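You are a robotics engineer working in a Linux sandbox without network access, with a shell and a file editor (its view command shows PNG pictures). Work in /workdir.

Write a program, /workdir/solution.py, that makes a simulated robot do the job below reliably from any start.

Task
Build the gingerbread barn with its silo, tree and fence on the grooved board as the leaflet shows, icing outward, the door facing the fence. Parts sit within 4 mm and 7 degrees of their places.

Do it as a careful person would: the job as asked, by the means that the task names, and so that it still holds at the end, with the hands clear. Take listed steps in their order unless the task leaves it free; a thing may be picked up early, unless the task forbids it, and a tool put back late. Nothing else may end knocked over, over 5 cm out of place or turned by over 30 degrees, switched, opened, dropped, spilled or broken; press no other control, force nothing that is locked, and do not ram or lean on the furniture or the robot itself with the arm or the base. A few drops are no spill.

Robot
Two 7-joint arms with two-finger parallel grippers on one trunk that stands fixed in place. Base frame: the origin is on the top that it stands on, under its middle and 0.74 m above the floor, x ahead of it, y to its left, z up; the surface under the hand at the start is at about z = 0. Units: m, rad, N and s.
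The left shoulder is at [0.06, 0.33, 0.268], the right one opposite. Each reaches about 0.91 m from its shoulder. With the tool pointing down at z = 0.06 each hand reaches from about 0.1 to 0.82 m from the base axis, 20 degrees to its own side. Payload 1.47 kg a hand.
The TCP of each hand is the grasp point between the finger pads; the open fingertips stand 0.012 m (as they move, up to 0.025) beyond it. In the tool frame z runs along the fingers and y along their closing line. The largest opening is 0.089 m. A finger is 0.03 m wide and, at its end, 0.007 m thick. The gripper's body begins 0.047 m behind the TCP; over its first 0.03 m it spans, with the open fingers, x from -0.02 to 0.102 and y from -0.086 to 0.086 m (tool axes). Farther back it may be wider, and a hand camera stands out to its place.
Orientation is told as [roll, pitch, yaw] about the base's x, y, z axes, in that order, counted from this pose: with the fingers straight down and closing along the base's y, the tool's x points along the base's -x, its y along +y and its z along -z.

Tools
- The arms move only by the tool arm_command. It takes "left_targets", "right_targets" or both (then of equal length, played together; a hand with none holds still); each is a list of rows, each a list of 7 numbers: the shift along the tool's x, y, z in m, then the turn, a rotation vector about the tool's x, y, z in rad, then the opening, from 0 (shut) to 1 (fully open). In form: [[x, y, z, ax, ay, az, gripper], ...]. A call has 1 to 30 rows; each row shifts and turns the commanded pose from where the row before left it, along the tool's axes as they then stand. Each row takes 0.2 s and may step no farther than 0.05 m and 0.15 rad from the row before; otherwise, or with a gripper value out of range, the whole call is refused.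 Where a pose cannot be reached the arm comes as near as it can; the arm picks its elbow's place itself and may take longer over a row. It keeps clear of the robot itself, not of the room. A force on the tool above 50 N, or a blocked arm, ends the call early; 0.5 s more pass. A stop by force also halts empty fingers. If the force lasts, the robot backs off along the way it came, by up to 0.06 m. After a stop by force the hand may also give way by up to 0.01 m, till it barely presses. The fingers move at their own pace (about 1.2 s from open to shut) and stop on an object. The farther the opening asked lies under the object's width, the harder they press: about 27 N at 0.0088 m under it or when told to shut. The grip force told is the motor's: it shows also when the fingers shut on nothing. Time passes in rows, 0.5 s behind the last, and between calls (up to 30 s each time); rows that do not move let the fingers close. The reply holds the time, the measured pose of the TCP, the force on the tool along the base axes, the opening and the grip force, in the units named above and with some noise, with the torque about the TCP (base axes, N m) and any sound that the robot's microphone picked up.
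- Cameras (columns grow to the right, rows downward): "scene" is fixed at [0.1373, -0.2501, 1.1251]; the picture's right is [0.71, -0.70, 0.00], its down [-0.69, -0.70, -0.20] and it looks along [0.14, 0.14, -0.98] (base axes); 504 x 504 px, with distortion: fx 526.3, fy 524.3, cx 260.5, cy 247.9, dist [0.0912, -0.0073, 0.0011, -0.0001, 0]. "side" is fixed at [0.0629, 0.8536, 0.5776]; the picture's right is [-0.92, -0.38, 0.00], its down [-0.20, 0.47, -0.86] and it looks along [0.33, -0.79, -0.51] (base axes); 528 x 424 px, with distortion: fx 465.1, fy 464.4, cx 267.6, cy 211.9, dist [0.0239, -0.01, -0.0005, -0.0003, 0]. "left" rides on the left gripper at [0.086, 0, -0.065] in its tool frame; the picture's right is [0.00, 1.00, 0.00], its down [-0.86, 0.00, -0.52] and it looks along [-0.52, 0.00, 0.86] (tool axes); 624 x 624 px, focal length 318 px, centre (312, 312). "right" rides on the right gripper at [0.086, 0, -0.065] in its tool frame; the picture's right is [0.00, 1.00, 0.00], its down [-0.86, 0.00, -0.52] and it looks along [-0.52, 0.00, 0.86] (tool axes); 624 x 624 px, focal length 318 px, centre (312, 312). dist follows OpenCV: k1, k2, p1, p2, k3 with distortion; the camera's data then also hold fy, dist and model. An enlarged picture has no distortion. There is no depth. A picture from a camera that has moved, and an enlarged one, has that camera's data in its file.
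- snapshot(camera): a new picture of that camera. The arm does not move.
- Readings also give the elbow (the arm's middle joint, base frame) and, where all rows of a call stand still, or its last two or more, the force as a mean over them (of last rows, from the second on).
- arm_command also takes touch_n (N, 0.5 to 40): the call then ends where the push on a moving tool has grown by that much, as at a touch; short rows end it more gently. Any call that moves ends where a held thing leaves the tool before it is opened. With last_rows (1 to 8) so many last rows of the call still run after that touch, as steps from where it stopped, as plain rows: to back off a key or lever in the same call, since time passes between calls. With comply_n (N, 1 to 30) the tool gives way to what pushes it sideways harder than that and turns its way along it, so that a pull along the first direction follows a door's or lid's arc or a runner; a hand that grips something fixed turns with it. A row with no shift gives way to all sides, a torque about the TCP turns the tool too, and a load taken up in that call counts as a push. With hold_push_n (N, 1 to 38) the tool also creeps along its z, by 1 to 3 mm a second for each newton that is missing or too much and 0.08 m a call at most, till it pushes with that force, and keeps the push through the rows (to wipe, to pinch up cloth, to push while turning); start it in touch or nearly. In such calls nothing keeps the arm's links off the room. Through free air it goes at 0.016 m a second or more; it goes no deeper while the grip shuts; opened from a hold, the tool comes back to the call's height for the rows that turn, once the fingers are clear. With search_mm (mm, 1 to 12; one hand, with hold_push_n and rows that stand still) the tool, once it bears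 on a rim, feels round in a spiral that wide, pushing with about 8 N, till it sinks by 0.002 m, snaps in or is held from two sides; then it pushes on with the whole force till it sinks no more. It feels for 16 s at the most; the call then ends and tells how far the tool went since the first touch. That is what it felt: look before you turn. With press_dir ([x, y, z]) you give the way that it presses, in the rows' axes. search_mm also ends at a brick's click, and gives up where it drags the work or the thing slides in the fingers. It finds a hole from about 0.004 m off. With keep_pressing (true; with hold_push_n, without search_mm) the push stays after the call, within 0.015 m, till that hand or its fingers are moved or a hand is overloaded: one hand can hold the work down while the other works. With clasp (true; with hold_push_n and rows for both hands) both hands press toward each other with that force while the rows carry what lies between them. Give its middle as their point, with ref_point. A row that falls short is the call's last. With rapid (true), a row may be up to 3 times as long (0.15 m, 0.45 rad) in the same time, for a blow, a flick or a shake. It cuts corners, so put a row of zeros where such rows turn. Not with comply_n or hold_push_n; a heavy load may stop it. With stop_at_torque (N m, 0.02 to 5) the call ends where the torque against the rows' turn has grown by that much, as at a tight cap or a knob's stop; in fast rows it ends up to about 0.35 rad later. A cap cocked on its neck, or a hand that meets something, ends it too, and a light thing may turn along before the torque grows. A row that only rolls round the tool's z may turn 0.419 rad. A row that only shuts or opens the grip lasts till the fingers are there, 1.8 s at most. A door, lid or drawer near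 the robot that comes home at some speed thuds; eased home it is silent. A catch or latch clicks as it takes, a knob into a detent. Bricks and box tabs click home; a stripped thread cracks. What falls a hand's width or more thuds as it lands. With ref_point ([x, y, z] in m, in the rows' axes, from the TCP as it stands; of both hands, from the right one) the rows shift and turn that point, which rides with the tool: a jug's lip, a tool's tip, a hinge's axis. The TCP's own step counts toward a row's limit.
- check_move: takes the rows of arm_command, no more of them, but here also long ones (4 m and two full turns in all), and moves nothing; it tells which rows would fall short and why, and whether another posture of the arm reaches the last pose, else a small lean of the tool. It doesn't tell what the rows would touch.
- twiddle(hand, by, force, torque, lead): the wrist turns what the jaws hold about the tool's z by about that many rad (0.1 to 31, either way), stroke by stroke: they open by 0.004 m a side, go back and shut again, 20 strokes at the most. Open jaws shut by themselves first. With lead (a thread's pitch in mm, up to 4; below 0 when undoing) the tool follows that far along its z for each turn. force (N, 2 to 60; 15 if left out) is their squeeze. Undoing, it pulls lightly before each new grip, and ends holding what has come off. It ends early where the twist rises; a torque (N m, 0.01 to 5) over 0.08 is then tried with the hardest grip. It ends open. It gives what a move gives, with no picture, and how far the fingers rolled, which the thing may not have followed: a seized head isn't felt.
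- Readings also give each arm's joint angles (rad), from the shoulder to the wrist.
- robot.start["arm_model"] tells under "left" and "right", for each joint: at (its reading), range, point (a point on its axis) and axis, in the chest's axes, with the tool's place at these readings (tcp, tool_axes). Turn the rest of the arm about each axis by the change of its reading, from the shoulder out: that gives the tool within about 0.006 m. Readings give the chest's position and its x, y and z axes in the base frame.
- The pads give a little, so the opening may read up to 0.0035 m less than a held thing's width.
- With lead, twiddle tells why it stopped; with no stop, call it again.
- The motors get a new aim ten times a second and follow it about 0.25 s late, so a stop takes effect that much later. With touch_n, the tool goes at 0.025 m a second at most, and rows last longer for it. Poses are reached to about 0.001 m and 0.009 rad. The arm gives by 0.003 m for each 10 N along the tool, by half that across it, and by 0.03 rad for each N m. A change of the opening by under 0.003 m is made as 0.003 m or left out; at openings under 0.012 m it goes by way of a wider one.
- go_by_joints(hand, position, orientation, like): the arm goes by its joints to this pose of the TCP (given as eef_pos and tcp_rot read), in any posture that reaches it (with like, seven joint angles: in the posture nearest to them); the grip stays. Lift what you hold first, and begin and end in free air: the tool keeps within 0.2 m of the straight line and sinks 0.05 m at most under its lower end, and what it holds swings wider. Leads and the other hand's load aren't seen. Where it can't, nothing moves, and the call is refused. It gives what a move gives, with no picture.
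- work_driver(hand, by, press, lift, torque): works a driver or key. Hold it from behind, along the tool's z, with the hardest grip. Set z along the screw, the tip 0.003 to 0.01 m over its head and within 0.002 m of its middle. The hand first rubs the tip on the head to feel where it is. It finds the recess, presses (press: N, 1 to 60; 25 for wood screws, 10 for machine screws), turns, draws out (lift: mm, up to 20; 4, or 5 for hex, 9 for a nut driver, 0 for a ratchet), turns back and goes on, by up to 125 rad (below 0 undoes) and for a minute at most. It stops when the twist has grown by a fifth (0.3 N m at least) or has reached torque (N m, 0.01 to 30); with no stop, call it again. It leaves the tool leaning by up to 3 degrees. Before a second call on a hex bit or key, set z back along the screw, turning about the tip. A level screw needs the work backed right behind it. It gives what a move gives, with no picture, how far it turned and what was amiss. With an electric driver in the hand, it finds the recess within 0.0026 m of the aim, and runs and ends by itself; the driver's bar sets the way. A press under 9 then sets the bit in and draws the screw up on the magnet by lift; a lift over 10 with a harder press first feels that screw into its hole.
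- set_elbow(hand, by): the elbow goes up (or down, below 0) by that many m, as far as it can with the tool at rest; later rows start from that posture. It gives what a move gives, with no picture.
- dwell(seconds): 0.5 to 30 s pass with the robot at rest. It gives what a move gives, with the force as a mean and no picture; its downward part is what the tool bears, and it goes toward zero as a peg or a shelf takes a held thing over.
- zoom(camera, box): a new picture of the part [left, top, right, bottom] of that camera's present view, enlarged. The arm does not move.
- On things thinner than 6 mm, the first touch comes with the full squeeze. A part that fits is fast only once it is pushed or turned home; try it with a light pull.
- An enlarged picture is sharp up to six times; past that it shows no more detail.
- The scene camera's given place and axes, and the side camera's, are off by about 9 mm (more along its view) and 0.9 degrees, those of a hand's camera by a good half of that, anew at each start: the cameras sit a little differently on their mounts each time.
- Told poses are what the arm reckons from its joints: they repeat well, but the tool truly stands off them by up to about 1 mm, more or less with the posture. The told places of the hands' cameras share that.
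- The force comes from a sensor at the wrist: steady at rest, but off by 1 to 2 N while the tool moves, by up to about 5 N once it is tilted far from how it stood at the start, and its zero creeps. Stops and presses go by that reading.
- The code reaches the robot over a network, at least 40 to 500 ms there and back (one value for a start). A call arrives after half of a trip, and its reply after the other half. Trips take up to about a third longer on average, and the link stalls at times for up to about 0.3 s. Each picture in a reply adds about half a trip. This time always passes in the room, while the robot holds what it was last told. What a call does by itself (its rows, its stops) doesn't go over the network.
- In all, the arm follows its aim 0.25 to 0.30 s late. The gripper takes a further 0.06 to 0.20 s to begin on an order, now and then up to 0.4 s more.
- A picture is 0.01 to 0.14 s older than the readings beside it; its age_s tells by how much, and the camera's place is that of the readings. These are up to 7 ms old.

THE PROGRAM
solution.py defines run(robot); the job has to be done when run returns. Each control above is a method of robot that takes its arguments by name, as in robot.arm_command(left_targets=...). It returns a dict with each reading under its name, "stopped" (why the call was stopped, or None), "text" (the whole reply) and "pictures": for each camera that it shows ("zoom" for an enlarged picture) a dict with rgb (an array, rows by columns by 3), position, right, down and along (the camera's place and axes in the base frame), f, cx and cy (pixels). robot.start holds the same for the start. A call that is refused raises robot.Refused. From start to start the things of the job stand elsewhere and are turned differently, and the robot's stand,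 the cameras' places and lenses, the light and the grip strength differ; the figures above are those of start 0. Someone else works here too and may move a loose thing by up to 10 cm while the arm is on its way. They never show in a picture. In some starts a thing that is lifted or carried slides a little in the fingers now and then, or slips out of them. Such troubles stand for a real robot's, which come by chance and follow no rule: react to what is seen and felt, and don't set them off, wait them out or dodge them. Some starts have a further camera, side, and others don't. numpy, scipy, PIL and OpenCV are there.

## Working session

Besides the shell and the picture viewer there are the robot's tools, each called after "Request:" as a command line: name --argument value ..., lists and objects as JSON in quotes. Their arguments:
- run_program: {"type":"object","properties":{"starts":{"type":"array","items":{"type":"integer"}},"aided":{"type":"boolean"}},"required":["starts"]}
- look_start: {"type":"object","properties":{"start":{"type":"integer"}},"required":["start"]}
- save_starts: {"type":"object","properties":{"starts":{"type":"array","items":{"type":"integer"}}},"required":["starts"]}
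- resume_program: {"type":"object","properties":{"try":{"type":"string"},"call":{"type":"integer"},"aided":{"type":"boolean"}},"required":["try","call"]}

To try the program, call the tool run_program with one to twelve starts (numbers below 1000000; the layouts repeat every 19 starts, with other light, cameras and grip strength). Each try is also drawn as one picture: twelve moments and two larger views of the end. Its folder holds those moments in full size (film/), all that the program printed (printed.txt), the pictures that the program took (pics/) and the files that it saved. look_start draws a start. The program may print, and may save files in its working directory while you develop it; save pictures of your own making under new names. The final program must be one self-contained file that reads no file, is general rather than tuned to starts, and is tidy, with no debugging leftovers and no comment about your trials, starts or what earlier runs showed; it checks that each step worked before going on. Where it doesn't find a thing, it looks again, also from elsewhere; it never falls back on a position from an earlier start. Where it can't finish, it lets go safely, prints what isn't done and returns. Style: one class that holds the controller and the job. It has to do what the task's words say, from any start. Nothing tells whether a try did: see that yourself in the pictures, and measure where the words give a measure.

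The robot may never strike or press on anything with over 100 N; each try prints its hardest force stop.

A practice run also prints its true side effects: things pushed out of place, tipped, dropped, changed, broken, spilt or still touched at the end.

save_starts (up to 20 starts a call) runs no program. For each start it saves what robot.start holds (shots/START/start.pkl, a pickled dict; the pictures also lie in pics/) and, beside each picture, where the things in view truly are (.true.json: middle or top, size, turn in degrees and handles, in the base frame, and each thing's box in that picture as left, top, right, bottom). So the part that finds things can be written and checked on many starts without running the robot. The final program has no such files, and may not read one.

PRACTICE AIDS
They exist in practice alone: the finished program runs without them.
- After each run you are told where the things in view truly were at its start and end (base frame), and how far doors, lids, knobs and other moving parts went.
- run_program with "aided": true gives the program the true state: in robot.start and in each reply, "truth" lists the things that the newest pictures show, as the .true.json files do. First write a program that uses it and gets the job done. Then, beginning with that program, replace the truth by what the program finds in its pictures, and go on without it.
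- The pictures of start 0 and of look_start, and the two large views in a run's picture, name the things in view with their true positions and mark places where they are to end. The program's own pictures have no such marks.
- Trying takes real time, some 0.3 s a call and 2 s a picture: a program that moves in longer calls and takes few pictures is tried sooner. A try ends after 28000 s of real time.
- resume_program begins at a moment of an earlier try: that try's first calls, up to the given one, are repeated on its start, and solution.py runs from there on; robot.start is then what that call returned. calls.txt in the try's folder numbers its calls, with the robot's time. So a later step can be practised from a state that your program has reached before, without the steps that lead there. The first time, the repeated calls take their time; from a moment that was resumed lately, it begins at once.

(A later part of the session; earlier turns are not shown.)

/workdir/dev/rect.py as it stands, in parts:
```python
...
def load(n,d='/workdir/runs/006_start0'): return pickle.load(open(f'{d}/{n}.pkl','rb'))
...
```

```bash
cd /workdir; sed -n 420,760p dev/main.py
```

```text
        colours = profile(view.rgb)
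        slope = norm(colours[:, 4:-2] - colours[:, 2:-4], axis=2)
        likeness = sum(profile(view.maps[p]) * (paints == p)[:, None] for p in set(paints))
        drop = np.clip(likeness[:, :-6] - likeness[:, 6:], 0, 1)
        crest = np.zeros(slope.shape, bool)
        crest[:, 1:-1] = (slope[:, 1:-1] >= slope[:, :-2]) & (slope[:, 1:-1] > slope[:, 2:])
        merit = crest * np.sqrt(slope * drop) * np.exp(-0.5 * (steps[3:-3] / np.maximum(reach * scale, 2)[:, None]) ** 2)
        row, best = np.arange(len(points)), np.clip(merit.argmax(1), 1, slope.shape[1] - 2)
        before, top, after = slope[row, best - 1], slope[row, best], slope[row, best + 1]
        fine = np.clip(0.5 * (before - after) / np.minimum(before - 2 * top + after, -1e-6), -1, 1)
        trust = crest[row, best] * ramp(drop[row, best], 0.05, 0.3) * ramp(top, 4, 20)
        return points, across, (steps[3:-3][best] + fine) / scale, trust

    @staticmethod
    def levers(points, across, pose):
        """How far each edge point goes outward as a frame shifts along and turns about its own axes."""
        return np.c_[across @ pose[:3, :3], np.cross(points - pose[:3, 3], across) @ pose[:3, :3]]

    @staticmethod
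    def solve(levers, offsets, trust, reach, spread, so_far):
        """The robust least-squares step, held toward the first guess as tightly as the spread says."""
        step, hold = np.zeros(len(spread)), np.asarray(spread, float) ** -2
        for _ in range(8):
            weights = trust / (1 + ((offsets - levers @ step) / (0.4 * reach)) ** 2) ** 2 / 5e-4 ** 2
            step = np.linalg.solve(levers.T @ (levers * weights[:, None]) + np.diag(hold),
                                   levers.T @ (weights * offsets) - hold * so_far)
        return step

    def fit(self, views, thing, pose, spread, reach=0.006, pivot=None):
        """Fits the thing's outline to the pictures; gives its pose and the share of the outline that agrees."""
        pivot = frame(pose[:3, 3]) if pivot is None else pivot
        inside, total = inv(pivot) @ pose, np.zeros(6)
        for span in np.geomspace(max(reach, 0.002), 0.001, 7):
            now = pivot @ frame(total[:3], total[3:])
            found = [self.measure(view, thing, now @ inside, span) for view in views]
            points, across, offsets, trust = (np.concatenate(column) for column in zip(*found))
            levers = self.levers(points, across, now)
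            step = self.solve(levers, offsets, trust, span, spread, total)
            total += step
        slack = max(6e-4, 0.8 * norm(pose[:3, 3] - views[0].pose[:3, 3]) / views[0].f)
        agree = (trust > 0.3) & (np.abs(offsets - levers @ step) < slack)
        return pivot @ frame(total[:3], total[3:]) @ inside, agree.sum() / max(len(agree), 25)

    def aim_camera(self, hand, target, eye, yaw, pitch=0.0):
        """The tool pose that puts the camera at the eye."""
        pose = frame(turn=yaw * UP) @ frame(turn=(0, pitch, 0)) @ TOOL_DOWN
        pose[:3, 3] = eye - pose[:3, :3] @ self.mount[hand][:3, 3]
        return pose

    def calibrate(self, hand):
        """Finds how the camera sits on the hand, from pictures of the board from all round."""
        self.make_room(hand)
        board, views = self.board, []
        middle = board.pose[:3, 3]
        base = self.azimuth(hand, board.pose)
        plan = [(40, 15, 0.30, 0), (100, -25, 0.34, -20), (160, 25, 0.29, 0), (205, -25, 0.36, 10),
                (260, 25, 0.33, -20), (320, -20, 0.29, 0)]
        for wrist, aside, height, pitch in plan if self.wrist(hand) < np.pi else plan[::-1]:
            for shift, lean in ((aside, pitch), (-aside, pitch), (aside, 0), (-aside, 0), (0, 15)):
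                yaw = base + wrist * DEG
                offset = height * np.array([-np.tan((12 - lean) * DEG), np.tan(shift * DEG), 1])
                goal = self.aim_camera(hand, middle, middle + apply(frame(turn=yaw * UP), offset), yaw, lean * DEG)
                way = self.way_to(hand, goal)
                if norm(goal[:2, 3] - self.shoulder[hand]) > 0.16 and self.can_reach(hand, way):
                    self.move(hand, way)
                    views.append(self.look(hand, apply(board.pose, board.shape.corners), 0.025))
                    break
        if len(views) < 3:
            raise Trouble(f"the {hand} camera cannot get round the board")
        self.adjust_mount(hand, views)

    def adjust_mount(self, hand, views):
        """Fits the camera's mount and the board's pose to all the pictures together."""
        board = self.board
        first_pose, first_mount, total = frame(-board.pose[2, 3] * UP) @ board.pose, self.mount[hand], np.zeros(12)
        spread = [0.02, 0.02, 0.0003, 1e-4, 1e-4, 0.1] + [0.006] * 3 + [0.012] * 3
        for span in np.geomspace(0.016, 0.001, 14):
            pose, levers, offsets, trusts = first_pose @ frame(total[:3], total[3:6]), [], [], []
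            for view in views:
                view.pose = view.tool @ first_mount @ frame(total[6:9], total[9:])
                points, across, offset, trust = self.measure(view, board, pose, span)
                levers.append(np.c_[self.levers(points, across, pose), -self.levers(points, across, view.pose)])
                offsets.append(offset)
                trusts.append(trust)
            offsets, trusts = np.concatenate(offsets), np.concatenate(trusts)
            total += self.solve(np.vstack(levers), offsets, 0.2 * trusts, span, spread, total)
        agreement = np.mean((trusts > 0.3) & (np.abs(offsets) < 6e-4))
        self.note("calibrated", hand, len(views), agreement, total)
        if agreement < 0.5:
            raise Trouble(f"the {hand} camera's pictures of the board do not agree")
        self.mount[hand], self.table[hand] = first_mount @ frame(total[6:9], total[9:]), total[2]
        self.shift(board, first_pose @ frame(total[:3], total[3:6]))

    def note(self, *words):
        pass

    # ------------------------------------------------------------------ the kit

    def add(self, name, kind, pose, base=None):
        thing = SimpleNamespace(name=name, kind=kind, shape=self.shapes[kind], pose=pose, base=base,
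                                held=None, seat=None)
        self.things.append(thing)
        return thing

    def shift(self, thing, pose):
        """Gives a thing a new pose; what stands on it goes along."""
        for other in self.things:
            if other.base is thing and other.pose is not None:
                other.pose = pose @ inv(thing.pose) @ other.pose
        thing.pose = pose

    def corners(self, thing):
        return apply(thing.pose, thing.shape.corners)

    def refine(self, views, thing, reach=0.006, lean=0.002):
        """Fits a thing that stands on something level; keeps the pose if the outline agrees."""
        pose, support = self.fit(views, thing, thing.pose, [0.01, 0.01, 0.0003, lean, lean, 0.1], reach)
        self.note("refine", thing.name, support, (pose[:3, 3] - thing.pose[:3, 3]), turn_of(pose @ inv(thing.pose)))
        if support > 0.6:
            self.shift(thing, pose)
        return support > 0.6

    def grasps(self, kind):
        """Ways to hold a kind of part: the tool in the part's frame, width, opening to come in with, and cost."""
        def grasp(tips, width, spare, yaw, pitch=0.0, cost=0.0):
            pose = spot(z=tips, yaw=yaw * DEG, pitch=pitch * DEG) @ spot(z=fingertip(width)) @ TOOL_DOWN
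            return SimpleNamespace(pose=pose, width=width, opening=width + spare, cost=cost)

        if kind in ("gable", "wall", "tree"):
            tips = {"gable": 62, "wall": 32, "tree": 42}[kind]
            return [grasp(tips, 7, 15, yaw, pitch, abs(pitch) / 15) for yaw in (0, 180) for pitch in (0, -20, 20)]
        if kind == "fence":
            return [grasp(17 + 0.26 * abs(pitch), 68, 14, yaw, pitch, abs(pitch) / 30)
                    for yaw in (90, 270) for pitch in (0, -12, 12, -25, 25)]
        if kind == "stick":
            return [grasp(-4, 12, 14, yaw) for yaw in (0, 180)]
        tips, width = {"roof": (8.7, 20), "silo": (54, 38), "dome": (7.8, 40)}[kind]
        return [grasp(tips, width, 16, yaw) for yaw in range(0, 360, 30)]

    def seats(self, part):
        """Where the part may go, in the board's frame: pose, way out, and depth of the guided stretch."""
        def seat(pose, depth, turns=(0,), out=UP):
            return [SimpleNamespace(pose=pose @ spot(yaw=turn * DEG), depth=depth * MM, out=out) for turn in turns]

        def built(kind):
            return [inv(self.board.pose) @ t.pose for t in self.things if t.kind == kind and t.seat and t is not part]

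        x, y = BARN
        if part.kind == "gable":
            side = 1 if part.name == "window gable" else -1
            return seat(spot(x, y + side * (GABLE_OFFSET + 0.1), FLOOR, (1 + side) * 90 * DEG), 12)
        if part.kind == "fence":
            return seat(spot(*FENCE_PLACE, FLOOR), 12, (0, 180))
        if part.kind == "tree":
            return seat(spot(*TREE_PLACE, FLOOR), 12, (0, 180))
        if part.kind == "silo":
            return seat(spot(*SILO_PLACE, FLOOR), 12, range(0, 360, 30))
        if part.kind == "dome":
            top = apply(built("silo")[0], (0, 0, 0.086)) / MM
            return seat(spot(top[0], top[1], FLOOR + 86 - 6.8), 7, range(0, 360, 30))
        gables = built("gable")
        ridge = np.mean([apply(pose, (0, 0, 0.06)) for pose in gables], axis=0) / MM
        if part.kind == "stick":
            return seat(spot(ridge[0], y, FLOOR + PEAK + 6.2), 8, (0, 180))
        free = [s for s in (-1, 1) if all(s * (pose[0, 3] - x * MM) < 0 for pose in built(part.kind))]
        if part.kind == "wall":
            return [s for side in free for s in seat(spot(x + side * WALL_OFFSET, ridge[1], FLOOR, side * 90 * DEG), 62)]
        slopes = [spot(ridge[0], y, FLOOR + PEAK, (1 - side) * 90 * DEG, PITCH) @ spot(35.6) for side in free]
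        return [s for pose in slopes for s in seat(pose, 8, (0, 180), pose[:3, 2])]

    # ------------------------------------------------------------------ planning

    def clearance(self, tool, opening, part):
        """The least room between the hand at this pose and the table or any known thing but the part."""
        hand = self.hand_model(opening)
        skin = apply(tool, hand.skin)
        least = skin[:, 2].min()
        for thing in self.things:
            if thing is not part and thing.pose is not None:
                local = apply(inv(thing.pose), skin)
                near = norm(local - thing.shape.middle, axis=1) < thing.shape.radius + 0.03
                if near.any():
                    edges = apply(inv(tool) @ thing.pose, thing.shape.points[::3])
                    least = min(least, gap(thing.shape, local[near]).min(), gap(hand, edges).min())
        return least

    def strain(self, hand, tool):
        """A rough cost for how awkward a pose is for an arm."""
        wrist_place = apply(tool, (0, 0, -0.2))
        radius = norm(wrist_place[:2] - self.shoulder[hand])
        wrist = abs(wrap(heading(tool) - self.azimuth(hand, tool)))
        cramped = ramp(radius, 0.27, 0.12) * (1 + 3 * ramp(wrist, 2.8, 1.0))
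        return 2 * cramped + 3 * ramp(radius, 0.55, 0.8) + 100 * (radius > 0.8) + 1.5 * ramp(wrist, 0.6, 0)

    def hover(self, goal, seat):
        return frame(self.board.pose[:3, :3] @ seat.out * (seat.depth + 0.016)) @ goal

    def plan(self, part):
        """Chooses the hand, grasp and seat with the most room that the arm can get to."""
        options, cramped = [], {}
        seats = self.seats(part)
        for grasp in self.grasps(part.kind):
            take = part.pose @ grasp.pose
            room = self.clearance(take, grasp.opening, part)
            for seat in seats if room > 0.001 else []:
                put = self.board.pose @ seat.pose @ grasp.pose
                key = tuple(np.round(put, 3).ravel())
                if key not in cramped:
                    cramped[key] = self.clearance(put, grasp.width + 8, part)
                if cramped[key] < (-0.004 if part.kind == "stick" else 0.0):
                    continue
                cost = grasp.cost + 3 * ramp(room, 0.012, 0) + 3 * ramp(cramped[key], 0.012, 0)
                for hand in HANDS:
                    wrists = [(heading(p) - self.azimuth(hand, p)) % (2 * np.pi) for p in (take, put)]
                    effort = self.strain(hand, take) + self.strain(hand, put) + 0.15 * abs(wrists[1] - wrists[0])
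                    options.append(SimpleNamespace(cost=cost + effort, hand=hand, grasp=grasp, seat=seat,
                                                   take=take, put=put, room=(room, cramped[key])))
        options = sorted((o for o in options if o.cost < 50), key=lambda o: o.cost)
        for hand in dict.fromkeys(o.hand for o in options):
            self.make_room(hand)
            for tried, option in enumerate([o for o in options if o.hand == hand][:12]):
                there, wrist = self.route(hand, self.tool(hand), option.take, self.wrist(hand))
                cargo = apply(inv(option.grasp.pose), part.shape.corners)
                onward, _ = self.route(hand, option.take, self.hover(option.put, option.seat), wrist, cargo)
                if self.can_reach(hand, there + onward + [option.put]):
                    self.note("plan", part.name, hand, tried, option.cost, option.room)
                    return option
        raise Trouble(f"no hand can take the {part.name} to its place")

    # ------------------------------------------------------------------ handling

    def pick(self, hand, part, grasp):
        """Looks at the part from just above it, grips it and makes sure that it is held."""
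        self.grip[hand] = grasp.opening * MM / FULL_OPENING
        top = self.corners(part)[:, 2].max()
        take = part.pose @ grasp.pose
        rise = top + 0.045 - (take[2, 3] - fingertip(grasp.opening) * MM)
        self.travel(hand, frame(rise * UP) @ take)
        if not self.refine([self.look(hand, self.corners(part))], part):
            raise Trouble(f"the {part.name} is not where it was")
        take = part.pose @ grasp.pose
        self.move(hand, [frame((rise - 0.035) * UP) @ take])
        self.move(hand, [take], 0.005, touch_n=6)
        held = inv(self.tool(hand)) @ part.pose
        self.set_opening(hand, 0)
        self.note("gripped", part.name, self.opening(hand), self.readings[hand + "_grasp_force"],
                  self.readings[hand + "_contact_force"])
        if not -4.5 < self.opening(hand) - grasp.width < 2.5:
            raise Trouble(f"the fingers missed the {part.name}")
        part.held, part.base, part.seat, part.pose = held, None, None, None
        self.load[hand] = part
        self.move(hand, [frame(0.02 * UP) @ self.tool(hand)], 0.01)

    def look_at_load(self, hand):
        """Measures how the part lies in the fingers."""
        part = self.load[hand]
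        tool = self.tool(hand)
        view = self.look(hand, apply(tool, self.cargo(hand)), 0.008)
        pose, support = self.fit([view], part, view.tool @ part.held, [0.002, 0.0007, 0.002, 0.01, 0.04, 0.01], 0.005,
                                 view.tool @ spot(z=12))
        held = inv(view.tool) @ pose
        self.note("in hand", part.name, support, held[:3, 3] - part.held[:3, 3], turn_of(held @ inv(part.held)))
        if support > 0.5:
            part.held = held
        part.pose = view.tool @ part.held

    def look_at_board(self, hand):
        if not self.refine([self.look(hand, self.corners(self.board))], self.board, 0.004):
            raise Trouble("the board is not where it was")

    def place(self, hand, seat):
        """Lines the held part up over its seat and lowers it till it bears on the bottom."""
        part = self.load[hand]

        def goal():
            return self.board.pose @ seat.pose @ inv(part.held)

        self.travel(hand, self.hover(goal(), seat))
        for attempt in range(4):
            self.look_at_load(hand)
            self.look_at_board(hand)
            out = self.board.pose[:3, :3] @ seat.out
            self.move(hand, [frame(out * (seat.depth + 0.004)) @ goal()])
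            if seat.depth > 0.03:
                stopped = self.send(hand, self.rows(hand, [frame(out * 0.016) @ goal()], 0.003), touch_n=3)
            else:
                stopped = None
            stopped = stopped or self.send(hand, self.rows(hand, [frame(out * -0.004) @ goal()], 0.0015), touch_n=3)
            height = (self.tool(hand)[:3, 3] - goal()[:3, 3]) @ out
            self.note("lowered", part.name, stopped, height, self.readings[hand + "_contact_force"],
                      self.tool(hand)[:3, 3] - goal()[:3, 3])
            if height < 0.0035:
                part.pose, part.base, part.seat = self.board.pose @ seat.pose, self.board, seat
                return
            self.move(hand, [self.hover(goal(), seat)])
        raise Trouble(f"the {part.name} does not go in")

    def release(self, hand, grasp, seat):
        out = self.board.pose[:3, :3] @ seat.out
        self.set_opening(hand, grasp.width + 8)
        self.load[hand] = None
        self.move(hand, [frame(out * 0.07) @ self.tool(hand)], 0.015)

    def inspect(self, hand, part):
        """Measures a part in its seat; gives how far it is off, in m and rad."""
        view = self.look(hand, np.vstack([self.corners(part), apply(part.pose, [(0, 0, -0.02)])]), 0.02)
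        self.refine([view], self.board, 0.002)
        pose, support = self.fit([view], part, part.pose, [0.001, 0.001, 0.0005, 0.02, 0.02, 0.02], 0.004)
        error = inv(self.board.pose @ part.seat.pose) @ pose
        self.note("inspect", part.name, support, error[:3, 3], turn_of(error))
        if support > 0.5:
            part.pose = pose

    def install(self, part):
        option = self.plan(part)
        self.pick(option.hand, part, option.grasp)
        self.place(option.hand, option.seat)
        self.release(option.hand, option.grasp, option.seat)
        self.inspect(option.hand, part)

    def build(self):
        self.survey()
        for hand in HANDS:
            self.calibrate(hand)
        for name in ("window gable", "door gable", "wall", "roof", "stick", "silo", "dome", "fence", "tree"):
            for part in [t for t in self.things if t.name == name]:
                self.install(part)
        for hand in HANDS:
            self.park(hand)


def run(robot):
    BarnBuilder(robot).build()
```

```bash
cd /workdir; cat dev/debug.py dev/mk.sh dev/layouts.py dev/mont.py; ls runs runs/007_start0 | head -80; cat runs/007_start0/calls.txt | head -130
```

```text
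import pickle, time, traceback
np.set_printoptions(precision=2, suppress=True, linewidth=200)
KINDS = {"grooved cake board": "board", "door gable": "gable", "window gable": "gable", "gingerbread wall": "wall", "gingerbread roof": "roof",
         "peppermint stick": "stick", "gingerbread silo": "silo", "candy dome": "dome", "gingerbread tree": "tree", "gingerbread fence": "fence", "biscuit rest": "rack", "candy rest": "rest"}


class Spy:
    def __init__(self, robot):
        self.r = robot; self.start = robot.start; self.Refused = robot.Refused; self.n = 0; self.truth = {}; self.seen = []; self.last = None
    def __getattr__(self, name):
        def call(**kw):
            self.n += 1
            r = getattr(self.r, name)(**kw)
            if r.get("pictures"): self.last = list(r["pictures"].values())[0]; self.seen = r.get("truth") or []
            extra = [l for l in r["text"].split("\n") if not l.startswith(("left_", "right_", "chest", "t:")) and "allow a turn" not in l and "every row" not in l and "times; it has" not in l and l.strip()]
            if extra and name not in ("snapshot", "zoom") and not (name == "check_move" and QUIET): print(f"   [{self.n} {name}]", " | ".join(extra)[:330])
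            return r
        return call
QUIET = False


class Debug(BarnBuilder):
    def note(self, *words):
        def f(w):
            if isinstance(w, (float, np.floating)): return f"{w:.4g}"
            if isinstance(w, np.ndarray): return str(w * 1000)
            if isinstance(w, tuple): return str(np.array(w) * 1000)
            return str(w)
        print(f"[{self.robot.n} t={self.readings['t']}]", *map(f, words))
    def look(self, hand, *a, **k):
        v = super().look(hand, *a, **k)
        state = [(t.name, t.kind, t.pose, t.held, bool(t.seat)) for t in self.things]
        pickle.dump(dict(pic={k: x for k, x in self.robot.last.items() if k != "rgb"}, pose=v.pose, tool=v.tool, hand=hand, opening=self.opening(hand), things=state, truth=self.robot.seen,
                         load=self.load[hand] and self.things.index(self.load[hand]), n=self.robot.n), open(f"view{self.robot.n:04d}.pkl", "wb"))
        return v


class Aided(Debug):
    def survey(self):
        truth = {(t["name"], tuple(t["centre"])): t for t in self.robot.start["truth"]}
        for h in HANDS: self.park(h)
        for cam in ("scene", "side"):
            for t in self.robot.snapshot(camera=cam)["truth"]: truth[(t["name"], tuple(t["centre"]))] = t
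        for t in truth.values():
            kind = KINDS.get(t["name"])
            if not kind: continue
            x, y, z = np.array(t["centre"]) / MM
            z = 20 if kind == "stick" else t["foot_top_z"][0] / MM
            yaw = t["yaw"] + (90 if kind == "rest" else 0)
            self.add(t["name"] if kind == "gable" else kind, kind, spot(x, y, z, yaw * DEG))
        self.board = [t for t in self.things if t.kind == "board"][0]
        print(sorted(t.name for t in self.things))


def run(robot, cls=None):
    spy = Spy(robot)
    try:
        (cls or MODE)(spy).build()
    except Exception:
        traceback.print_exc(file=__import__("sys").stdout)
    print("cpu", time.process_time())
#!/bin/bash
# mk.sh MODE [extra file]
cd /workdir; cat dev/main.py dev/debug.py $2 > solution.py; echo "MODE = $1" >> solution.py; python3 -m py_compile solution.py
import json,glob,pickle,sys
def things(s):
    out={}
    for cam in ['scene','right','left','side']:
        try: d=json.load(open(f'/workdir/shots/{s}/pics/000_{cam}.true.json'))
        except: continue
        for t in d['things']:
            out[(t['name'],tuple(t['centre']))]=t
    return list(out.values())
if __name__=='__main__':
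  for s in range(19):
    d=pickle.load(open(f'/workdir/shots/{s}/start.pkl','rb'))
    print('==',s,list(d['pictures']),d['left_eef_pos'],d['right_eef_pos'],d['chest position'], d['pictures']['scene']['position'], d['pictures']['left']['f'],d['pictures']['right']['f'])
    for t in sorted(things(s),key=lambda t:t['name']):
        print('   ',t['name'].replace('gingerbread ','g'),t['centre'],t['size'],t['yaw'],t['tilt'] or '', {k:v for k,v in t.items() if k not in('name','centre','size','yaw','tilt','box','foot_top_z')} or '')
import sys,cv2,numpy as np
def mont(files,out,cols,size=None):
    ims=[cv2.imread(f) if isinstance(f,str) else f for f in files]
    ims=[i for i in ims if i is not None]
    if size: ims=[cv2.resize(i,(size,int(size*i.shape[0]/i.shape[1])),interpolation=cv2.INTER_AREA if size<i.shape[1] else cv2.INTER_CUBIC) for i in ims]
    h=max(i.shape[0] for i in ims); w=max(i.shape[1] for i in ims)
    rows=(len(ims)+cols-1)//cols
    M=np.zeros((rows*h,cols*w,3),np.uint8)
    for k,i in enumerate(ims):
        M[k//cols*h:k//cols*h+i.shape[0],k%cols*w:k%cols*w+i.shape[1]]=i
    cv2.imwrite(out,M)
if __name__=='__main__':
    mont(sys.argv[4:],sys.argv[1],int(sys.argv[2]),int(sys.argv[3]) or None)
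runs:
002_start1
003_start0
004_start0
005_start0
006_start0
007_start0

runs/007_start0:
calls.txt
film
film.png
pics
printed.txt
solution.py
view0007.pkl
view0010.pkl
view0013.pkl
view0016.pkl
view0019.pkl
view0022.pkl
view0026.pkl
view0029.pkl
view0032.pkl
view0035.pkl
view0039.pkl
view0042.pkl
view0045.pkl
view0053.pkl
view0054.pkl
view0060.pkl
view0066.pkl
view0073.pkl
view0074.pkl
view0078.pkl
view0079.pkl
view0083.pkl
view0084.pkl
view0088.pkl
view0089.pkl
1 6.3 s arm_command
2 12.5 s arm_command
3 12.6 s snapshot
4 12.7 s snapshot
5 12.8 s check_move
6 19.0 s arm_command
7 19.0 s zoom
8 19.2 s check_move
9 22.2 s arm_command
10 22.2 s zoom
11 22.4 s check_move
12 25.4 s arm_command
13 25.4 s zoom
14 25.6 s check_move
15 28.6 s arm_command
16 28.7 s zoom
17 28.8 s check_move
18 31.8 s arm_command
19 31.9 s zoom
20 32.0 s check_move
21 35.0 s arm_command
22 35.1 s zoom
23 42.2 s arm_command
24 42.3 s check_move
25 48.9 s arm_command
26 48.9 s zoom
27 49.1 s check_move
28 52.3 s arm_command
29 52.4 s zoom
30 52.5 s check_move
31 55.7 s arm_command
32 55.7 s zoom
33 55.9 s check_move
34 58.9 s arm_command
35 58.9 s zoom
36 59.0 s check_move
37 59.1 s check_move
38 62.1 s arm_command
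39 62.1 s zoom
40 62.3 s check_move
41 65.3 s arm_command
42 65.3 s zoom
43 66.3 s check_move
44 70.3 s arm_command
45 70.4 s zoom
46 71.6 s arm_command
47 74.6 s arm_command
48 76.0 s arm_command
49 77.0 s arm_command
50 78.6 s arm_command
51 85.2 s arm_command
52 87.8 s arm_command
53 87.8 s zoom
54 88.0 s zoom
55 89.3 s arm_command
56 92.4 s arm_command
57 93.6 s arm_command
58 94.6 s arm_command
59 96.6 s arm_command
60 96.7 s zoom
61 103.4 s arm_command
62 104.4 s arm_command
63 104.4 s check_move
64 112.0 s arm_command
65 115.4 s arm_command
66 115.5 s zoom
67 116.7 s arm_command
68 119.7 s arm_command
69 121.1 s arm_command
70 122.1 s arm_command
71 123.7 s arm_command
72 127.5 s arm_command
73 127.5 s zoom
74 127.7 s zoom
75 129.0 s arm_command
76 130.9 s arm_command
77 132.1 s arm_command
78 132.1 s zoom
79 132.3 s zoom
80 133.6 s arm_command
81 135.8 s arm_command
82 137.0 s arm_command
83 137.1 s zoom
84 137.2 s zoom
85 138.5 s arm_command
86 140.9 s arm_command
87 142.1 s arm_command
88 142.2 s zoom
89 142.4 s zoom
90 143.7 s arm_command
91 146.1 s arm_command
92 147.3 s arm_command
```

```bash
cd /workdir; cat runs/007_start0/printed.txt | cut -c1-260; ls runs/007_start0/pics; python3 - <<'E'
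import pickle,numpy as np
np.set_printoptions(precision=4,suppress=True,linewidth=200)
for n in (53,54,60,66,73,74,78,79,83,88,89):
    d=pickle.load(open(f'runs/007_start0/view{n:04d}.pkl','rb'))
    print(n,d['hand'],d['tool'][:3,3],d['opening'])
    for t in d['truth']:
        if 'gable' in t['name'] or 'board' in t['name']: print('    ',t)
E
```

```text
['board', 'dome', 'door gable', 'fence', 'rack', 'rack', 'roof', 'roof', 'silo', 'stick', 'tree', 'wall', 'wall', 'window gable']
[22 t=35.0] calibrated left 6 0.9149 [ 0.08 -0.24  0.06  0.   -0.01  6.09  4.49  1.05 10.42 -9.82  2.72  8.68]
   [36 check_move] right hand would fall short: row 9 (row 9: the arm is stretched; short by 0.015 m and 0.07 rad; no clear posture reaches the last pose from here; it does with the tool turned by [0.227, -0.105, -0.087] rad about the base axes)
[42 t=65.3] calibrated right 6 0.9276 [  0.15   0.26  -0.18  -0.01  -0.01  -0.35  -0.81  -6.05   1.3  -11.09  -7.17 -11.25]
[43 t=65.3] plan window gable right 0 0.4401 [24.84 49.72]
[45 t=70.3] refine window gable 0.9267 [0.17 0.04 0.03] [-0.02 -0.84 -7.73]
[49 t=77.0] gripped window gable 5.7 25.7 [0.3, -0.4, 0.1]
[53 t=87.8] in hand window gable 0.4805 [-6.05 -0.11 -2.35] [ -4.25 -95.41   1.09]
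[54 t=87.8] refine board 0.8512 [-0.18  0.06 -0.25] [-1.38 -0.2  -0.61]
   [56 arm_command] stopped in row 13 (right hand): the force on the tool changed by as much as was asked; the commanded pose now lies on the row's line, as far along as the tool got
[56 t=92.4] lowered window gable stopped in row 13 (right hand): the force on the tool changed by as much as was asked; the commanded pose now lies on the row's line, as far along as the tool got 0.0006231 [0.2, -0.3, 0.8] [-0.29  0.44  0.62]
[60 t=96.6] refine board 0.8152 [ 0.09 -0.17 -0.06] [ 0.84  0.46 -0.35]
[60 t=96.6] inspect window gable 0.75 [ 0.08 -0.48 -0.21] [-4.7   7.16  6.7 ]
[63 t=104.4] plan door gable left 0 0.1281 [24.58 31.3 ]
[66 t=115.4] refine door gable 0.8663 [ 0.07 -0.26  0.03] [ 0.19 -1.22  2.42]
[70 t=122.1] gripped door gable 6.1 26.1 [0.2, 0.0, 0.3]
[73 t=127.5] in hand door gable 0.6744 [-1.71 -0.08  1.04] [  6.68 -19.05   3.59]
[74 t=127.5] refine board 0.8737 [-0.99  0.19  0.08] [ 2.38 -2.29  1.21]
   [76 arm_command] stopped in row 7 (left hand): the force on the tool changed by as much as was asked; the commanded pose now lies on the row's line, as far along as the tool got
[76 t=130.9] lowered door gable stopped in row 7 (left hand): the force on the tool changed by as much as was asked; the commanded pose now lies on the row's line, as far along as the tool got 0.00959 [0.0, 0.5, 0.6] [ 0.37 -0.14  9.59]
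[78 t=132.1] in hand door gable 0.9643 [-1.77 -0.04  2.01] [ -1.69 -23.07  -2.11]
[79 t=132.1] refine board 0.8864 [0.65 0.18 0.21] [ 0.76 -1.1  -0.34]
   [81 arm_command] stopped in row 8 (left hand): the force on the tool changed by as much as was asked; the commanded pose now lies on the row's line, as far along as the tool got
[81 t=135.8] lowered door gable stopped in row 8 (left hand): the force on the tool changed by as much as was asked; the commanded pose now lies on the row's line, as far along as the tool got 0.007422 [0.1, 0.0, 0.7] [ 0.74 -0.26  7.42]
[83 t=137.0] in hand door gable 0.908 [0.35 0.58 0.82] [-7.92  7.11 -1.43]
[84 t=137.0] refine board 0.8546 [-0.6  -0.3  -0.08] [ 0.05 -0.44  0.45]
   [86 arm_command] stopped in row 9 (left hand): the force on the tool changed by as much as was asked; the commanded pose now lies on the row's line, as far along as the tool got
[86 t=140.9] lowered door gable stopped in row 9 (left hand): the force on the tool changed by as much as was asked; the commanded pose now lies on the row's line, as far along as the tool got 0.006695 [0.0, 1.0, 0.6] [0.4  0.02 6.7 ]
[88 t=142.1] in hand door gable 0.7326 [ 0.28 -0.54  0.07] [6.38 5.25 3.65]
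[89 t=142.1] refine board 0.8545 [ 0.09 -0.18  0.03] [-0.18  1.03 -0.43]
   [91 arm_command] stopped in row 9 (left hand): the force on the tool changed by as much as was asked; the commanded pose now lies on the row's line, as far along as the tool got
[91 t=146.1] lowered door gable stopped in row 9 (left hand): the force on the tool changed by as much as was asked; the commanded pose now lies on the row's line, as far along as the tool got 0.006182 [0.4, 1.1, -0.2] [0.42 0.26 6.18]
Traceback (most recent call last):
  File "solution.py", line 813, in run
    (cls or MODE)(spy).build()
    ~~~~~~~~~~~~~~~~~~~~~~~~^^
  File "solution.py", line 747, in build
    self.install(part)
    ~~~~~~~~~~~~^^^^^^
  File "solution.py", line 737, in install
    self.place(option.hand, option.seat)
    ~~~~~~~~~~^^^^^^^^^^^^^^^^^^^^^^^^^^
  File "solution.py", line 716, in place
    raise Trouble(f"the {part.name} does not go in")
<run_path>.Trouble: the door gable does not go in
cpu 3.636223519
000_left.json
000_left.png
000_right.json
000_right.png
000_scene.json
000_scene.png
000_side.json
000_side.png
005_scene.json
005_scene.png
006_side.json
006_side.png
010_zoom.json
010_zoom.png
013_zoom.json
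013_zoom.png
017_zoom.json
017_zoom.png
020_zoom.json
020_zoom.png
024_zoom.json
024_zoom.png
027_zoom.json
027_zoom.png
033_zoom.json
033_zoom.png
036_zoom.json
036_zoom.png
040_zoom.json
040_zoom.png
043_zoom.json
043_zoom.png
048_zoom.json
048_zoom.png
051_zoom.json
051_zoom.png
055_zoom.json
055_zoom.png
065_zoom.json
065_zoom.png
066_zoom.json
066_zoom.png
073_zoom.json
073_zoom.png
081_zoom.json
081_zoom.png
090_zoom.json
090_zoom.png
091_zoom.json
091_zoom.png
095_zoom.json
095_zoom.png
096_zoom.json
096_zoom.png
101_zoom.json
101_zoom.png
102_zoom.json
102_zoom.png
106_zoom.json
106_zoom.png
107_zoom.json
107_zoom.png
53 right [0.3803 0.1009 0.1212] 5.7
     {'name': 'grooved cake board', 'centre': [0.315, 0.054, 0.01], 'size': [0.23, 0.184, 0.02], 'yaw': -83.0, 'tilt': 0, 'foot_top_z': [0.0, 0.02]}
     {'name': 'door gable', 'centre': [0.377, 0.279, 0.055], 'size': [0.126, 0.007, 0.098], 'yaw': -94.0, 'tilt': 0, 'foot_top_z': [0.006, 0.104]}
     {'name': 'window gable', 'centre': [0.381, 0.101, 0.084], 'size': [0.126, 0.007, 0.098], 'yaw': 98.0, 'tilt': 1, 'foot_top_z': [0.034, 0.133]}
54 right [0.3803 0.1009 0.1212] 5.7
     {'name': 'grooved cake board', 'centre': [0.315, 0.054, 0.01], 'size': [0.23, 0.184, 0.02], 'yaw': -83.0, 'tilt': 0, 'foot_top_z': [0.0, 0.02]}
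     {'name': 'door gable', 'centre': [0.377, 0.279, 0.055], 'size': [0.126, 0.007, 0.098], 'yaw': -94.0, 'tilt': 0, 'foot_top_z': [0.006, 0.104]}
     {'name': 'window gable', 'centre': [0.381, 0.101, 0.084], 'size': [0.126, 0.007, 0.098], 'yaw': 98.0, 'tilt': 1, 'foot_top_z': [0.034, 0.133]}
60 right [0.3812 0.1009 0.1649] 14.8
     {'name': 'grooved cake board', 'centre': [0.315, 0.054, 0.01], 'size': [0.23, 0.184, 0.02], 'yaw': -83.0, 'tilt': 0, 'foot_top_z': [0.0, 0.02]}
     {'name': 'door gable', 'centre': [0.377, 0.279, 0.055], 'size': [0.126, 0.007, 0.098], 'yaw': -94.0, 'tilt': 0, 'foot_top_z': [0.006, 0.104]}
     {'name': 'window gable', 'centre': [0.381, 0.101, 0.057], 'size': [0.126, 0.007, 0.098], 'yaw': 97.0, 'tilt': 0, 'foot_top_z': [0.008, 0.106]}
66 left [0.3772 0.2788 0.1732] 21.7
     {'name': 'grooved cake board', 'centre': [0.315, 0.054, 0.01], 'size': [0.23, 0.184, 0.02], 'yaw': -83.0, 'tilt': 0, 'foot_top_z': [0.0, 0.02]}
     {'name': 'door gable', 'centre': [0.377, 0.279, 0.055], 'size': [0.126, 0.007, 0.098], 'yaw': -94.0, 'tilt': 0, 'foot_top_z': [0.006, 0.104]}
     {'name': 'window gable', 'centre': [0.381, 0.101, 0.057], 'size': [0.126, 0.007, 0.098], 'yaw': 97.0, 'tilt': 0, 'foot_top_z': [0.008, 0.106]}
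73 left [0.288  0.0892 0.1226] 6.1000000000000005
     {'name': 'grooved cake board', 'centre': [0.315, 0.054, 0.01], 'size': [0.23, 0.184, 0.02], 'yaw': -83.0, 'tilt': 0, 'foot_top_z': [0.0, 0.02]}
     {'name': 'door gable', 'centre': [0.288, 0.089, 0.085], 'size': [0.126, 0.007, 0.098], 'yaw': -82.0, 'tilt': 0, 'foot_top_z': [0.036, 0.134]}
     {'name': 'window gable', 'centre': [0.381, 0.101, 0.057], 'size': [0.126, 0.007, 0.098], 'yaw': 97.0, 'tilt': 0, 'foot_top_z': [0.008, 0.106]}
74 left [0.288  0.0892 0.1226] 6.1000000000000005
     {'name': 'grooved cake board', 'centre': [0.315, 0.054, 0.01], 'size': [0.23, 0.184, 0.02], 'yaw': -83.0, 'tilt': 0, 'foot_top_z': [0.0, 0.02]}
     {'name': 'door gable', 'centre': [0.288, 0.089, 0.085], 'size': [0.126, 0.007, 0.098], 'yaw': -82.0, 'tilt': 0, 'foot_top_z': [0.036, 0.134]}
     {'name': 'window gable', 'centre': [0.381, 0.101, 0.057], 'size': [0.126, 0.007, 0.098], 'yaw': 97.0, 'tilt': 0, 'foot_top_z': [0.008, 0.106]}
78 left [0.2861 0.0891 0.1235] 6.1000000000000005
     {'name': 'grooved cake board', 'centre': [0.315, 0.054, 0.01], 'size': [0.23, 0.184, 0.02], 'yaw': -83.0, 'tilt': 0, 'foot_top_z': [0.0, 0.02]}
     {'name': 'door gable', 'centre': [0.286, 0.088, 0.086], 'size': [0.126, 0.007, 0.098], 'yaw': -82.0, 'tilt': 1, 'foot_top_z': [0.036, 0.135]}
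     {'name': 'window gable', 'centre': [0.381, 0.101, 0.057], 'size': [0.126, 0.007, 0.098], 'yaw': 97.0, 'tilt': 0, 'foot_top_z': [0.008, 0.106]}
79 left [0.2861 0.0891 0.1235] 6.1000000000000005
     {'name': 'grooved cake board', 'centre': [0.315, 0.054, 0.01], 'size': [0.23, 0.184, 0.02], 'yaw': -83.0, 'tilt': 0, 'foot_top_z': [0.0, 0.02]}
     {'name': 'door gable', 'centre': [0.286, 0.088, 0.086], 'size': [0.126, 0.007, 0.098], 'yaw': -82.0, 'tilt': 1, 'foot_top_z': [0.036, 0.135]}
     {'name': 'window gable', 'centre': [0.381, 0.101, 0.057], 'size': [0.126, 0.007, 0.098], 'yaw': 97.0, 'tilt': 0, 'foot_top_z': [0.008, 0.106]}
83 left [0.2863 0.0896 0.1263] 6.1000000000000005
     {'name': 'grooved cake board', 'centre': [0.315, 0.054, 0.01], 'size': [0.23, 0.184, 0.02], 'yaw': -83.0, 'tilt': 0, 'foot_top_z': [0.0, 0.02]}
     {'name': 'door gable', 'centre': [0.287, 0.088, 0.089], 'size': [0.126, 0.007, 0.098], 'yaw': -82.0, 'tilt': 2, 'foot_top_z': [0.037, 0.14]}
     {'name': 'window gable', 'centre': [0.381, 0.101, 0.057], 'size': [0.126, 0.007, 0.098], 'yaw': 97.0, 'tilt': 0, 'foot_top_z': [0.008, 0.106]}
88 left [0.2855 0.089  0.1262] 6.1000000000000005
     {'name': 'grooved cake board', 'centre': [0.315, 0.054, 0.01], 'size': [0.23, 0.184, 0.02], 'yaw': -83.0, 'tilt': 0, 'foot_top_z': [0.0, 0.02]}
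     {'name': 'door gable', 'centre': [0.286, 0.088, 0.088], 'size': [0.126, 0.007, 0.098], 'yaw': -83.0, 'tilt': 2, 'foot_top_z': [0.038, 0.139]}
     {'name': 'window gable', 'centre': [0.381, 0.101, 0.057], 'size': [0.126, 0.007, 0.098], 'yaw': 97.0, 'tilt': 0, 'foot_top_z': [0.008, 0.106]}
89 left [0.2855 0.089  0.1262] 6.1000000000000005
     {'name': 'grooved cake board', 'centre': [0.315, 0.054, 0.01], 'size': [0.23, 0.184, 0.02], 'yaw': -83.0, 'tilt': 0, 'foot_top_z': [0.0, 0.02]}
     {'name': 'door gable', 'centre': [0.286, 0.088, 0.088], 'size': [0.126, 0.007, 0.098], 'yaw': -83.0, 'tilt': 2, 'foot_top_z': [0.038, 0.139]}
     {'name': 'window gable', 'centre': [0.381, 0.101, 0.057], 'size': [0.126, 0.007, 0.098], 'yaw': 97.0, 'tilt': 0, 'foot_top_z': [0.008, 0.106]}
```

View /workdir/runs/007_start0/film.png

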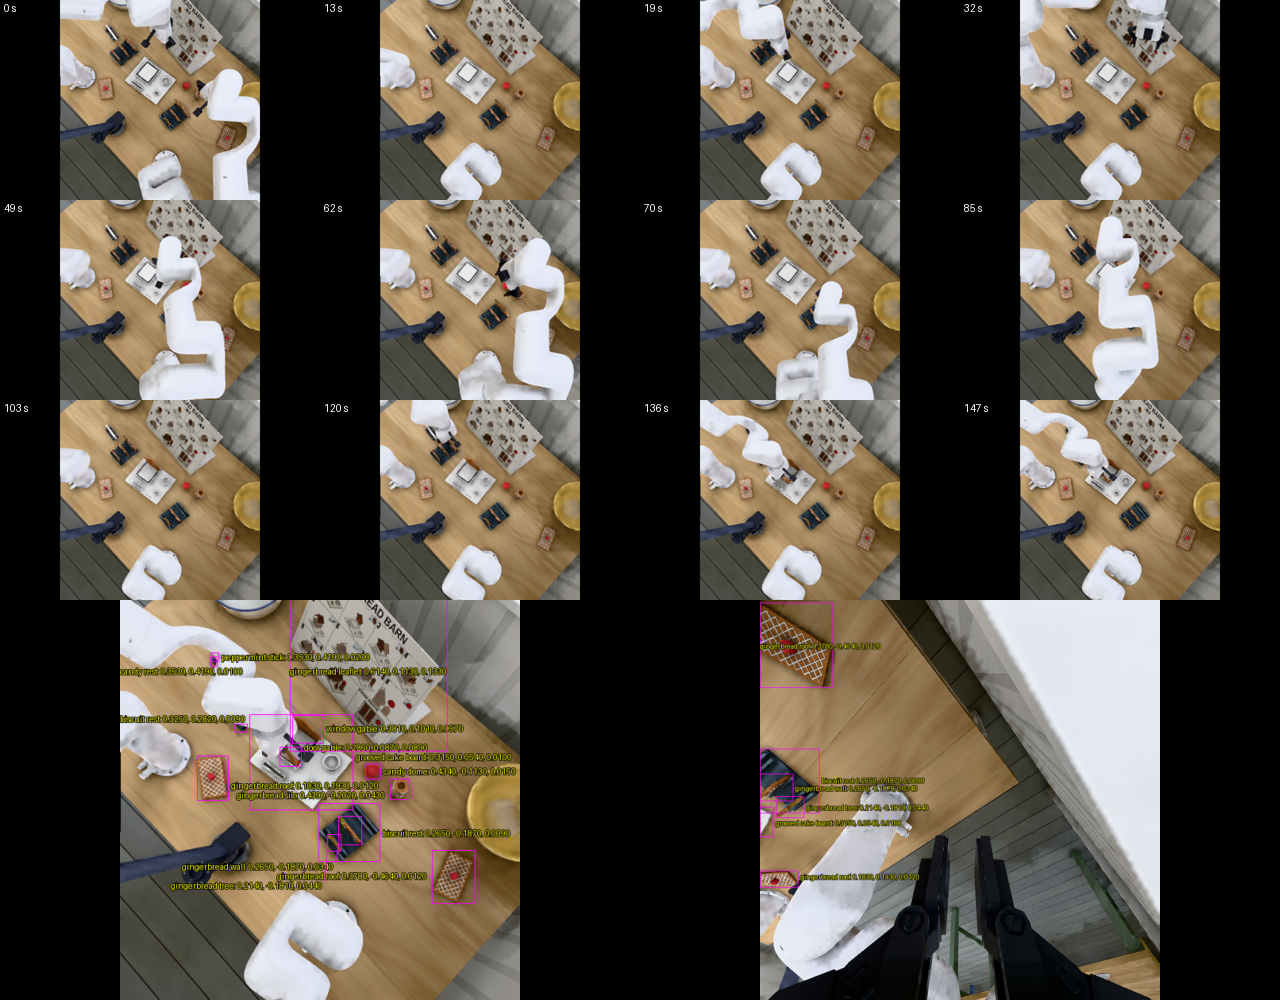

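```bash
cd /workdir; P=runs/007_start0/pics; python3 dev/mont.py /tmp/m.png 3 520 $P/055_zoom.png $P/065_zoom.png $P/066_zoom.png $P/081_zoom.png $P/090_zoom.png $P/091_zoom.png; cat $P/090_zoom.json | head -50
```

```text
{"position": [0.2996, 0.0044, 0.1875], "right": [-0.9917, -0.129, 0.0036], "down": [-0.1085, 0.849, 0.5172], "along": [-0.0698, 0.5125, -0.8558], "f": 544.7, "cx": 341.1, "cy": 270.9, "age_s": 0.018}
```

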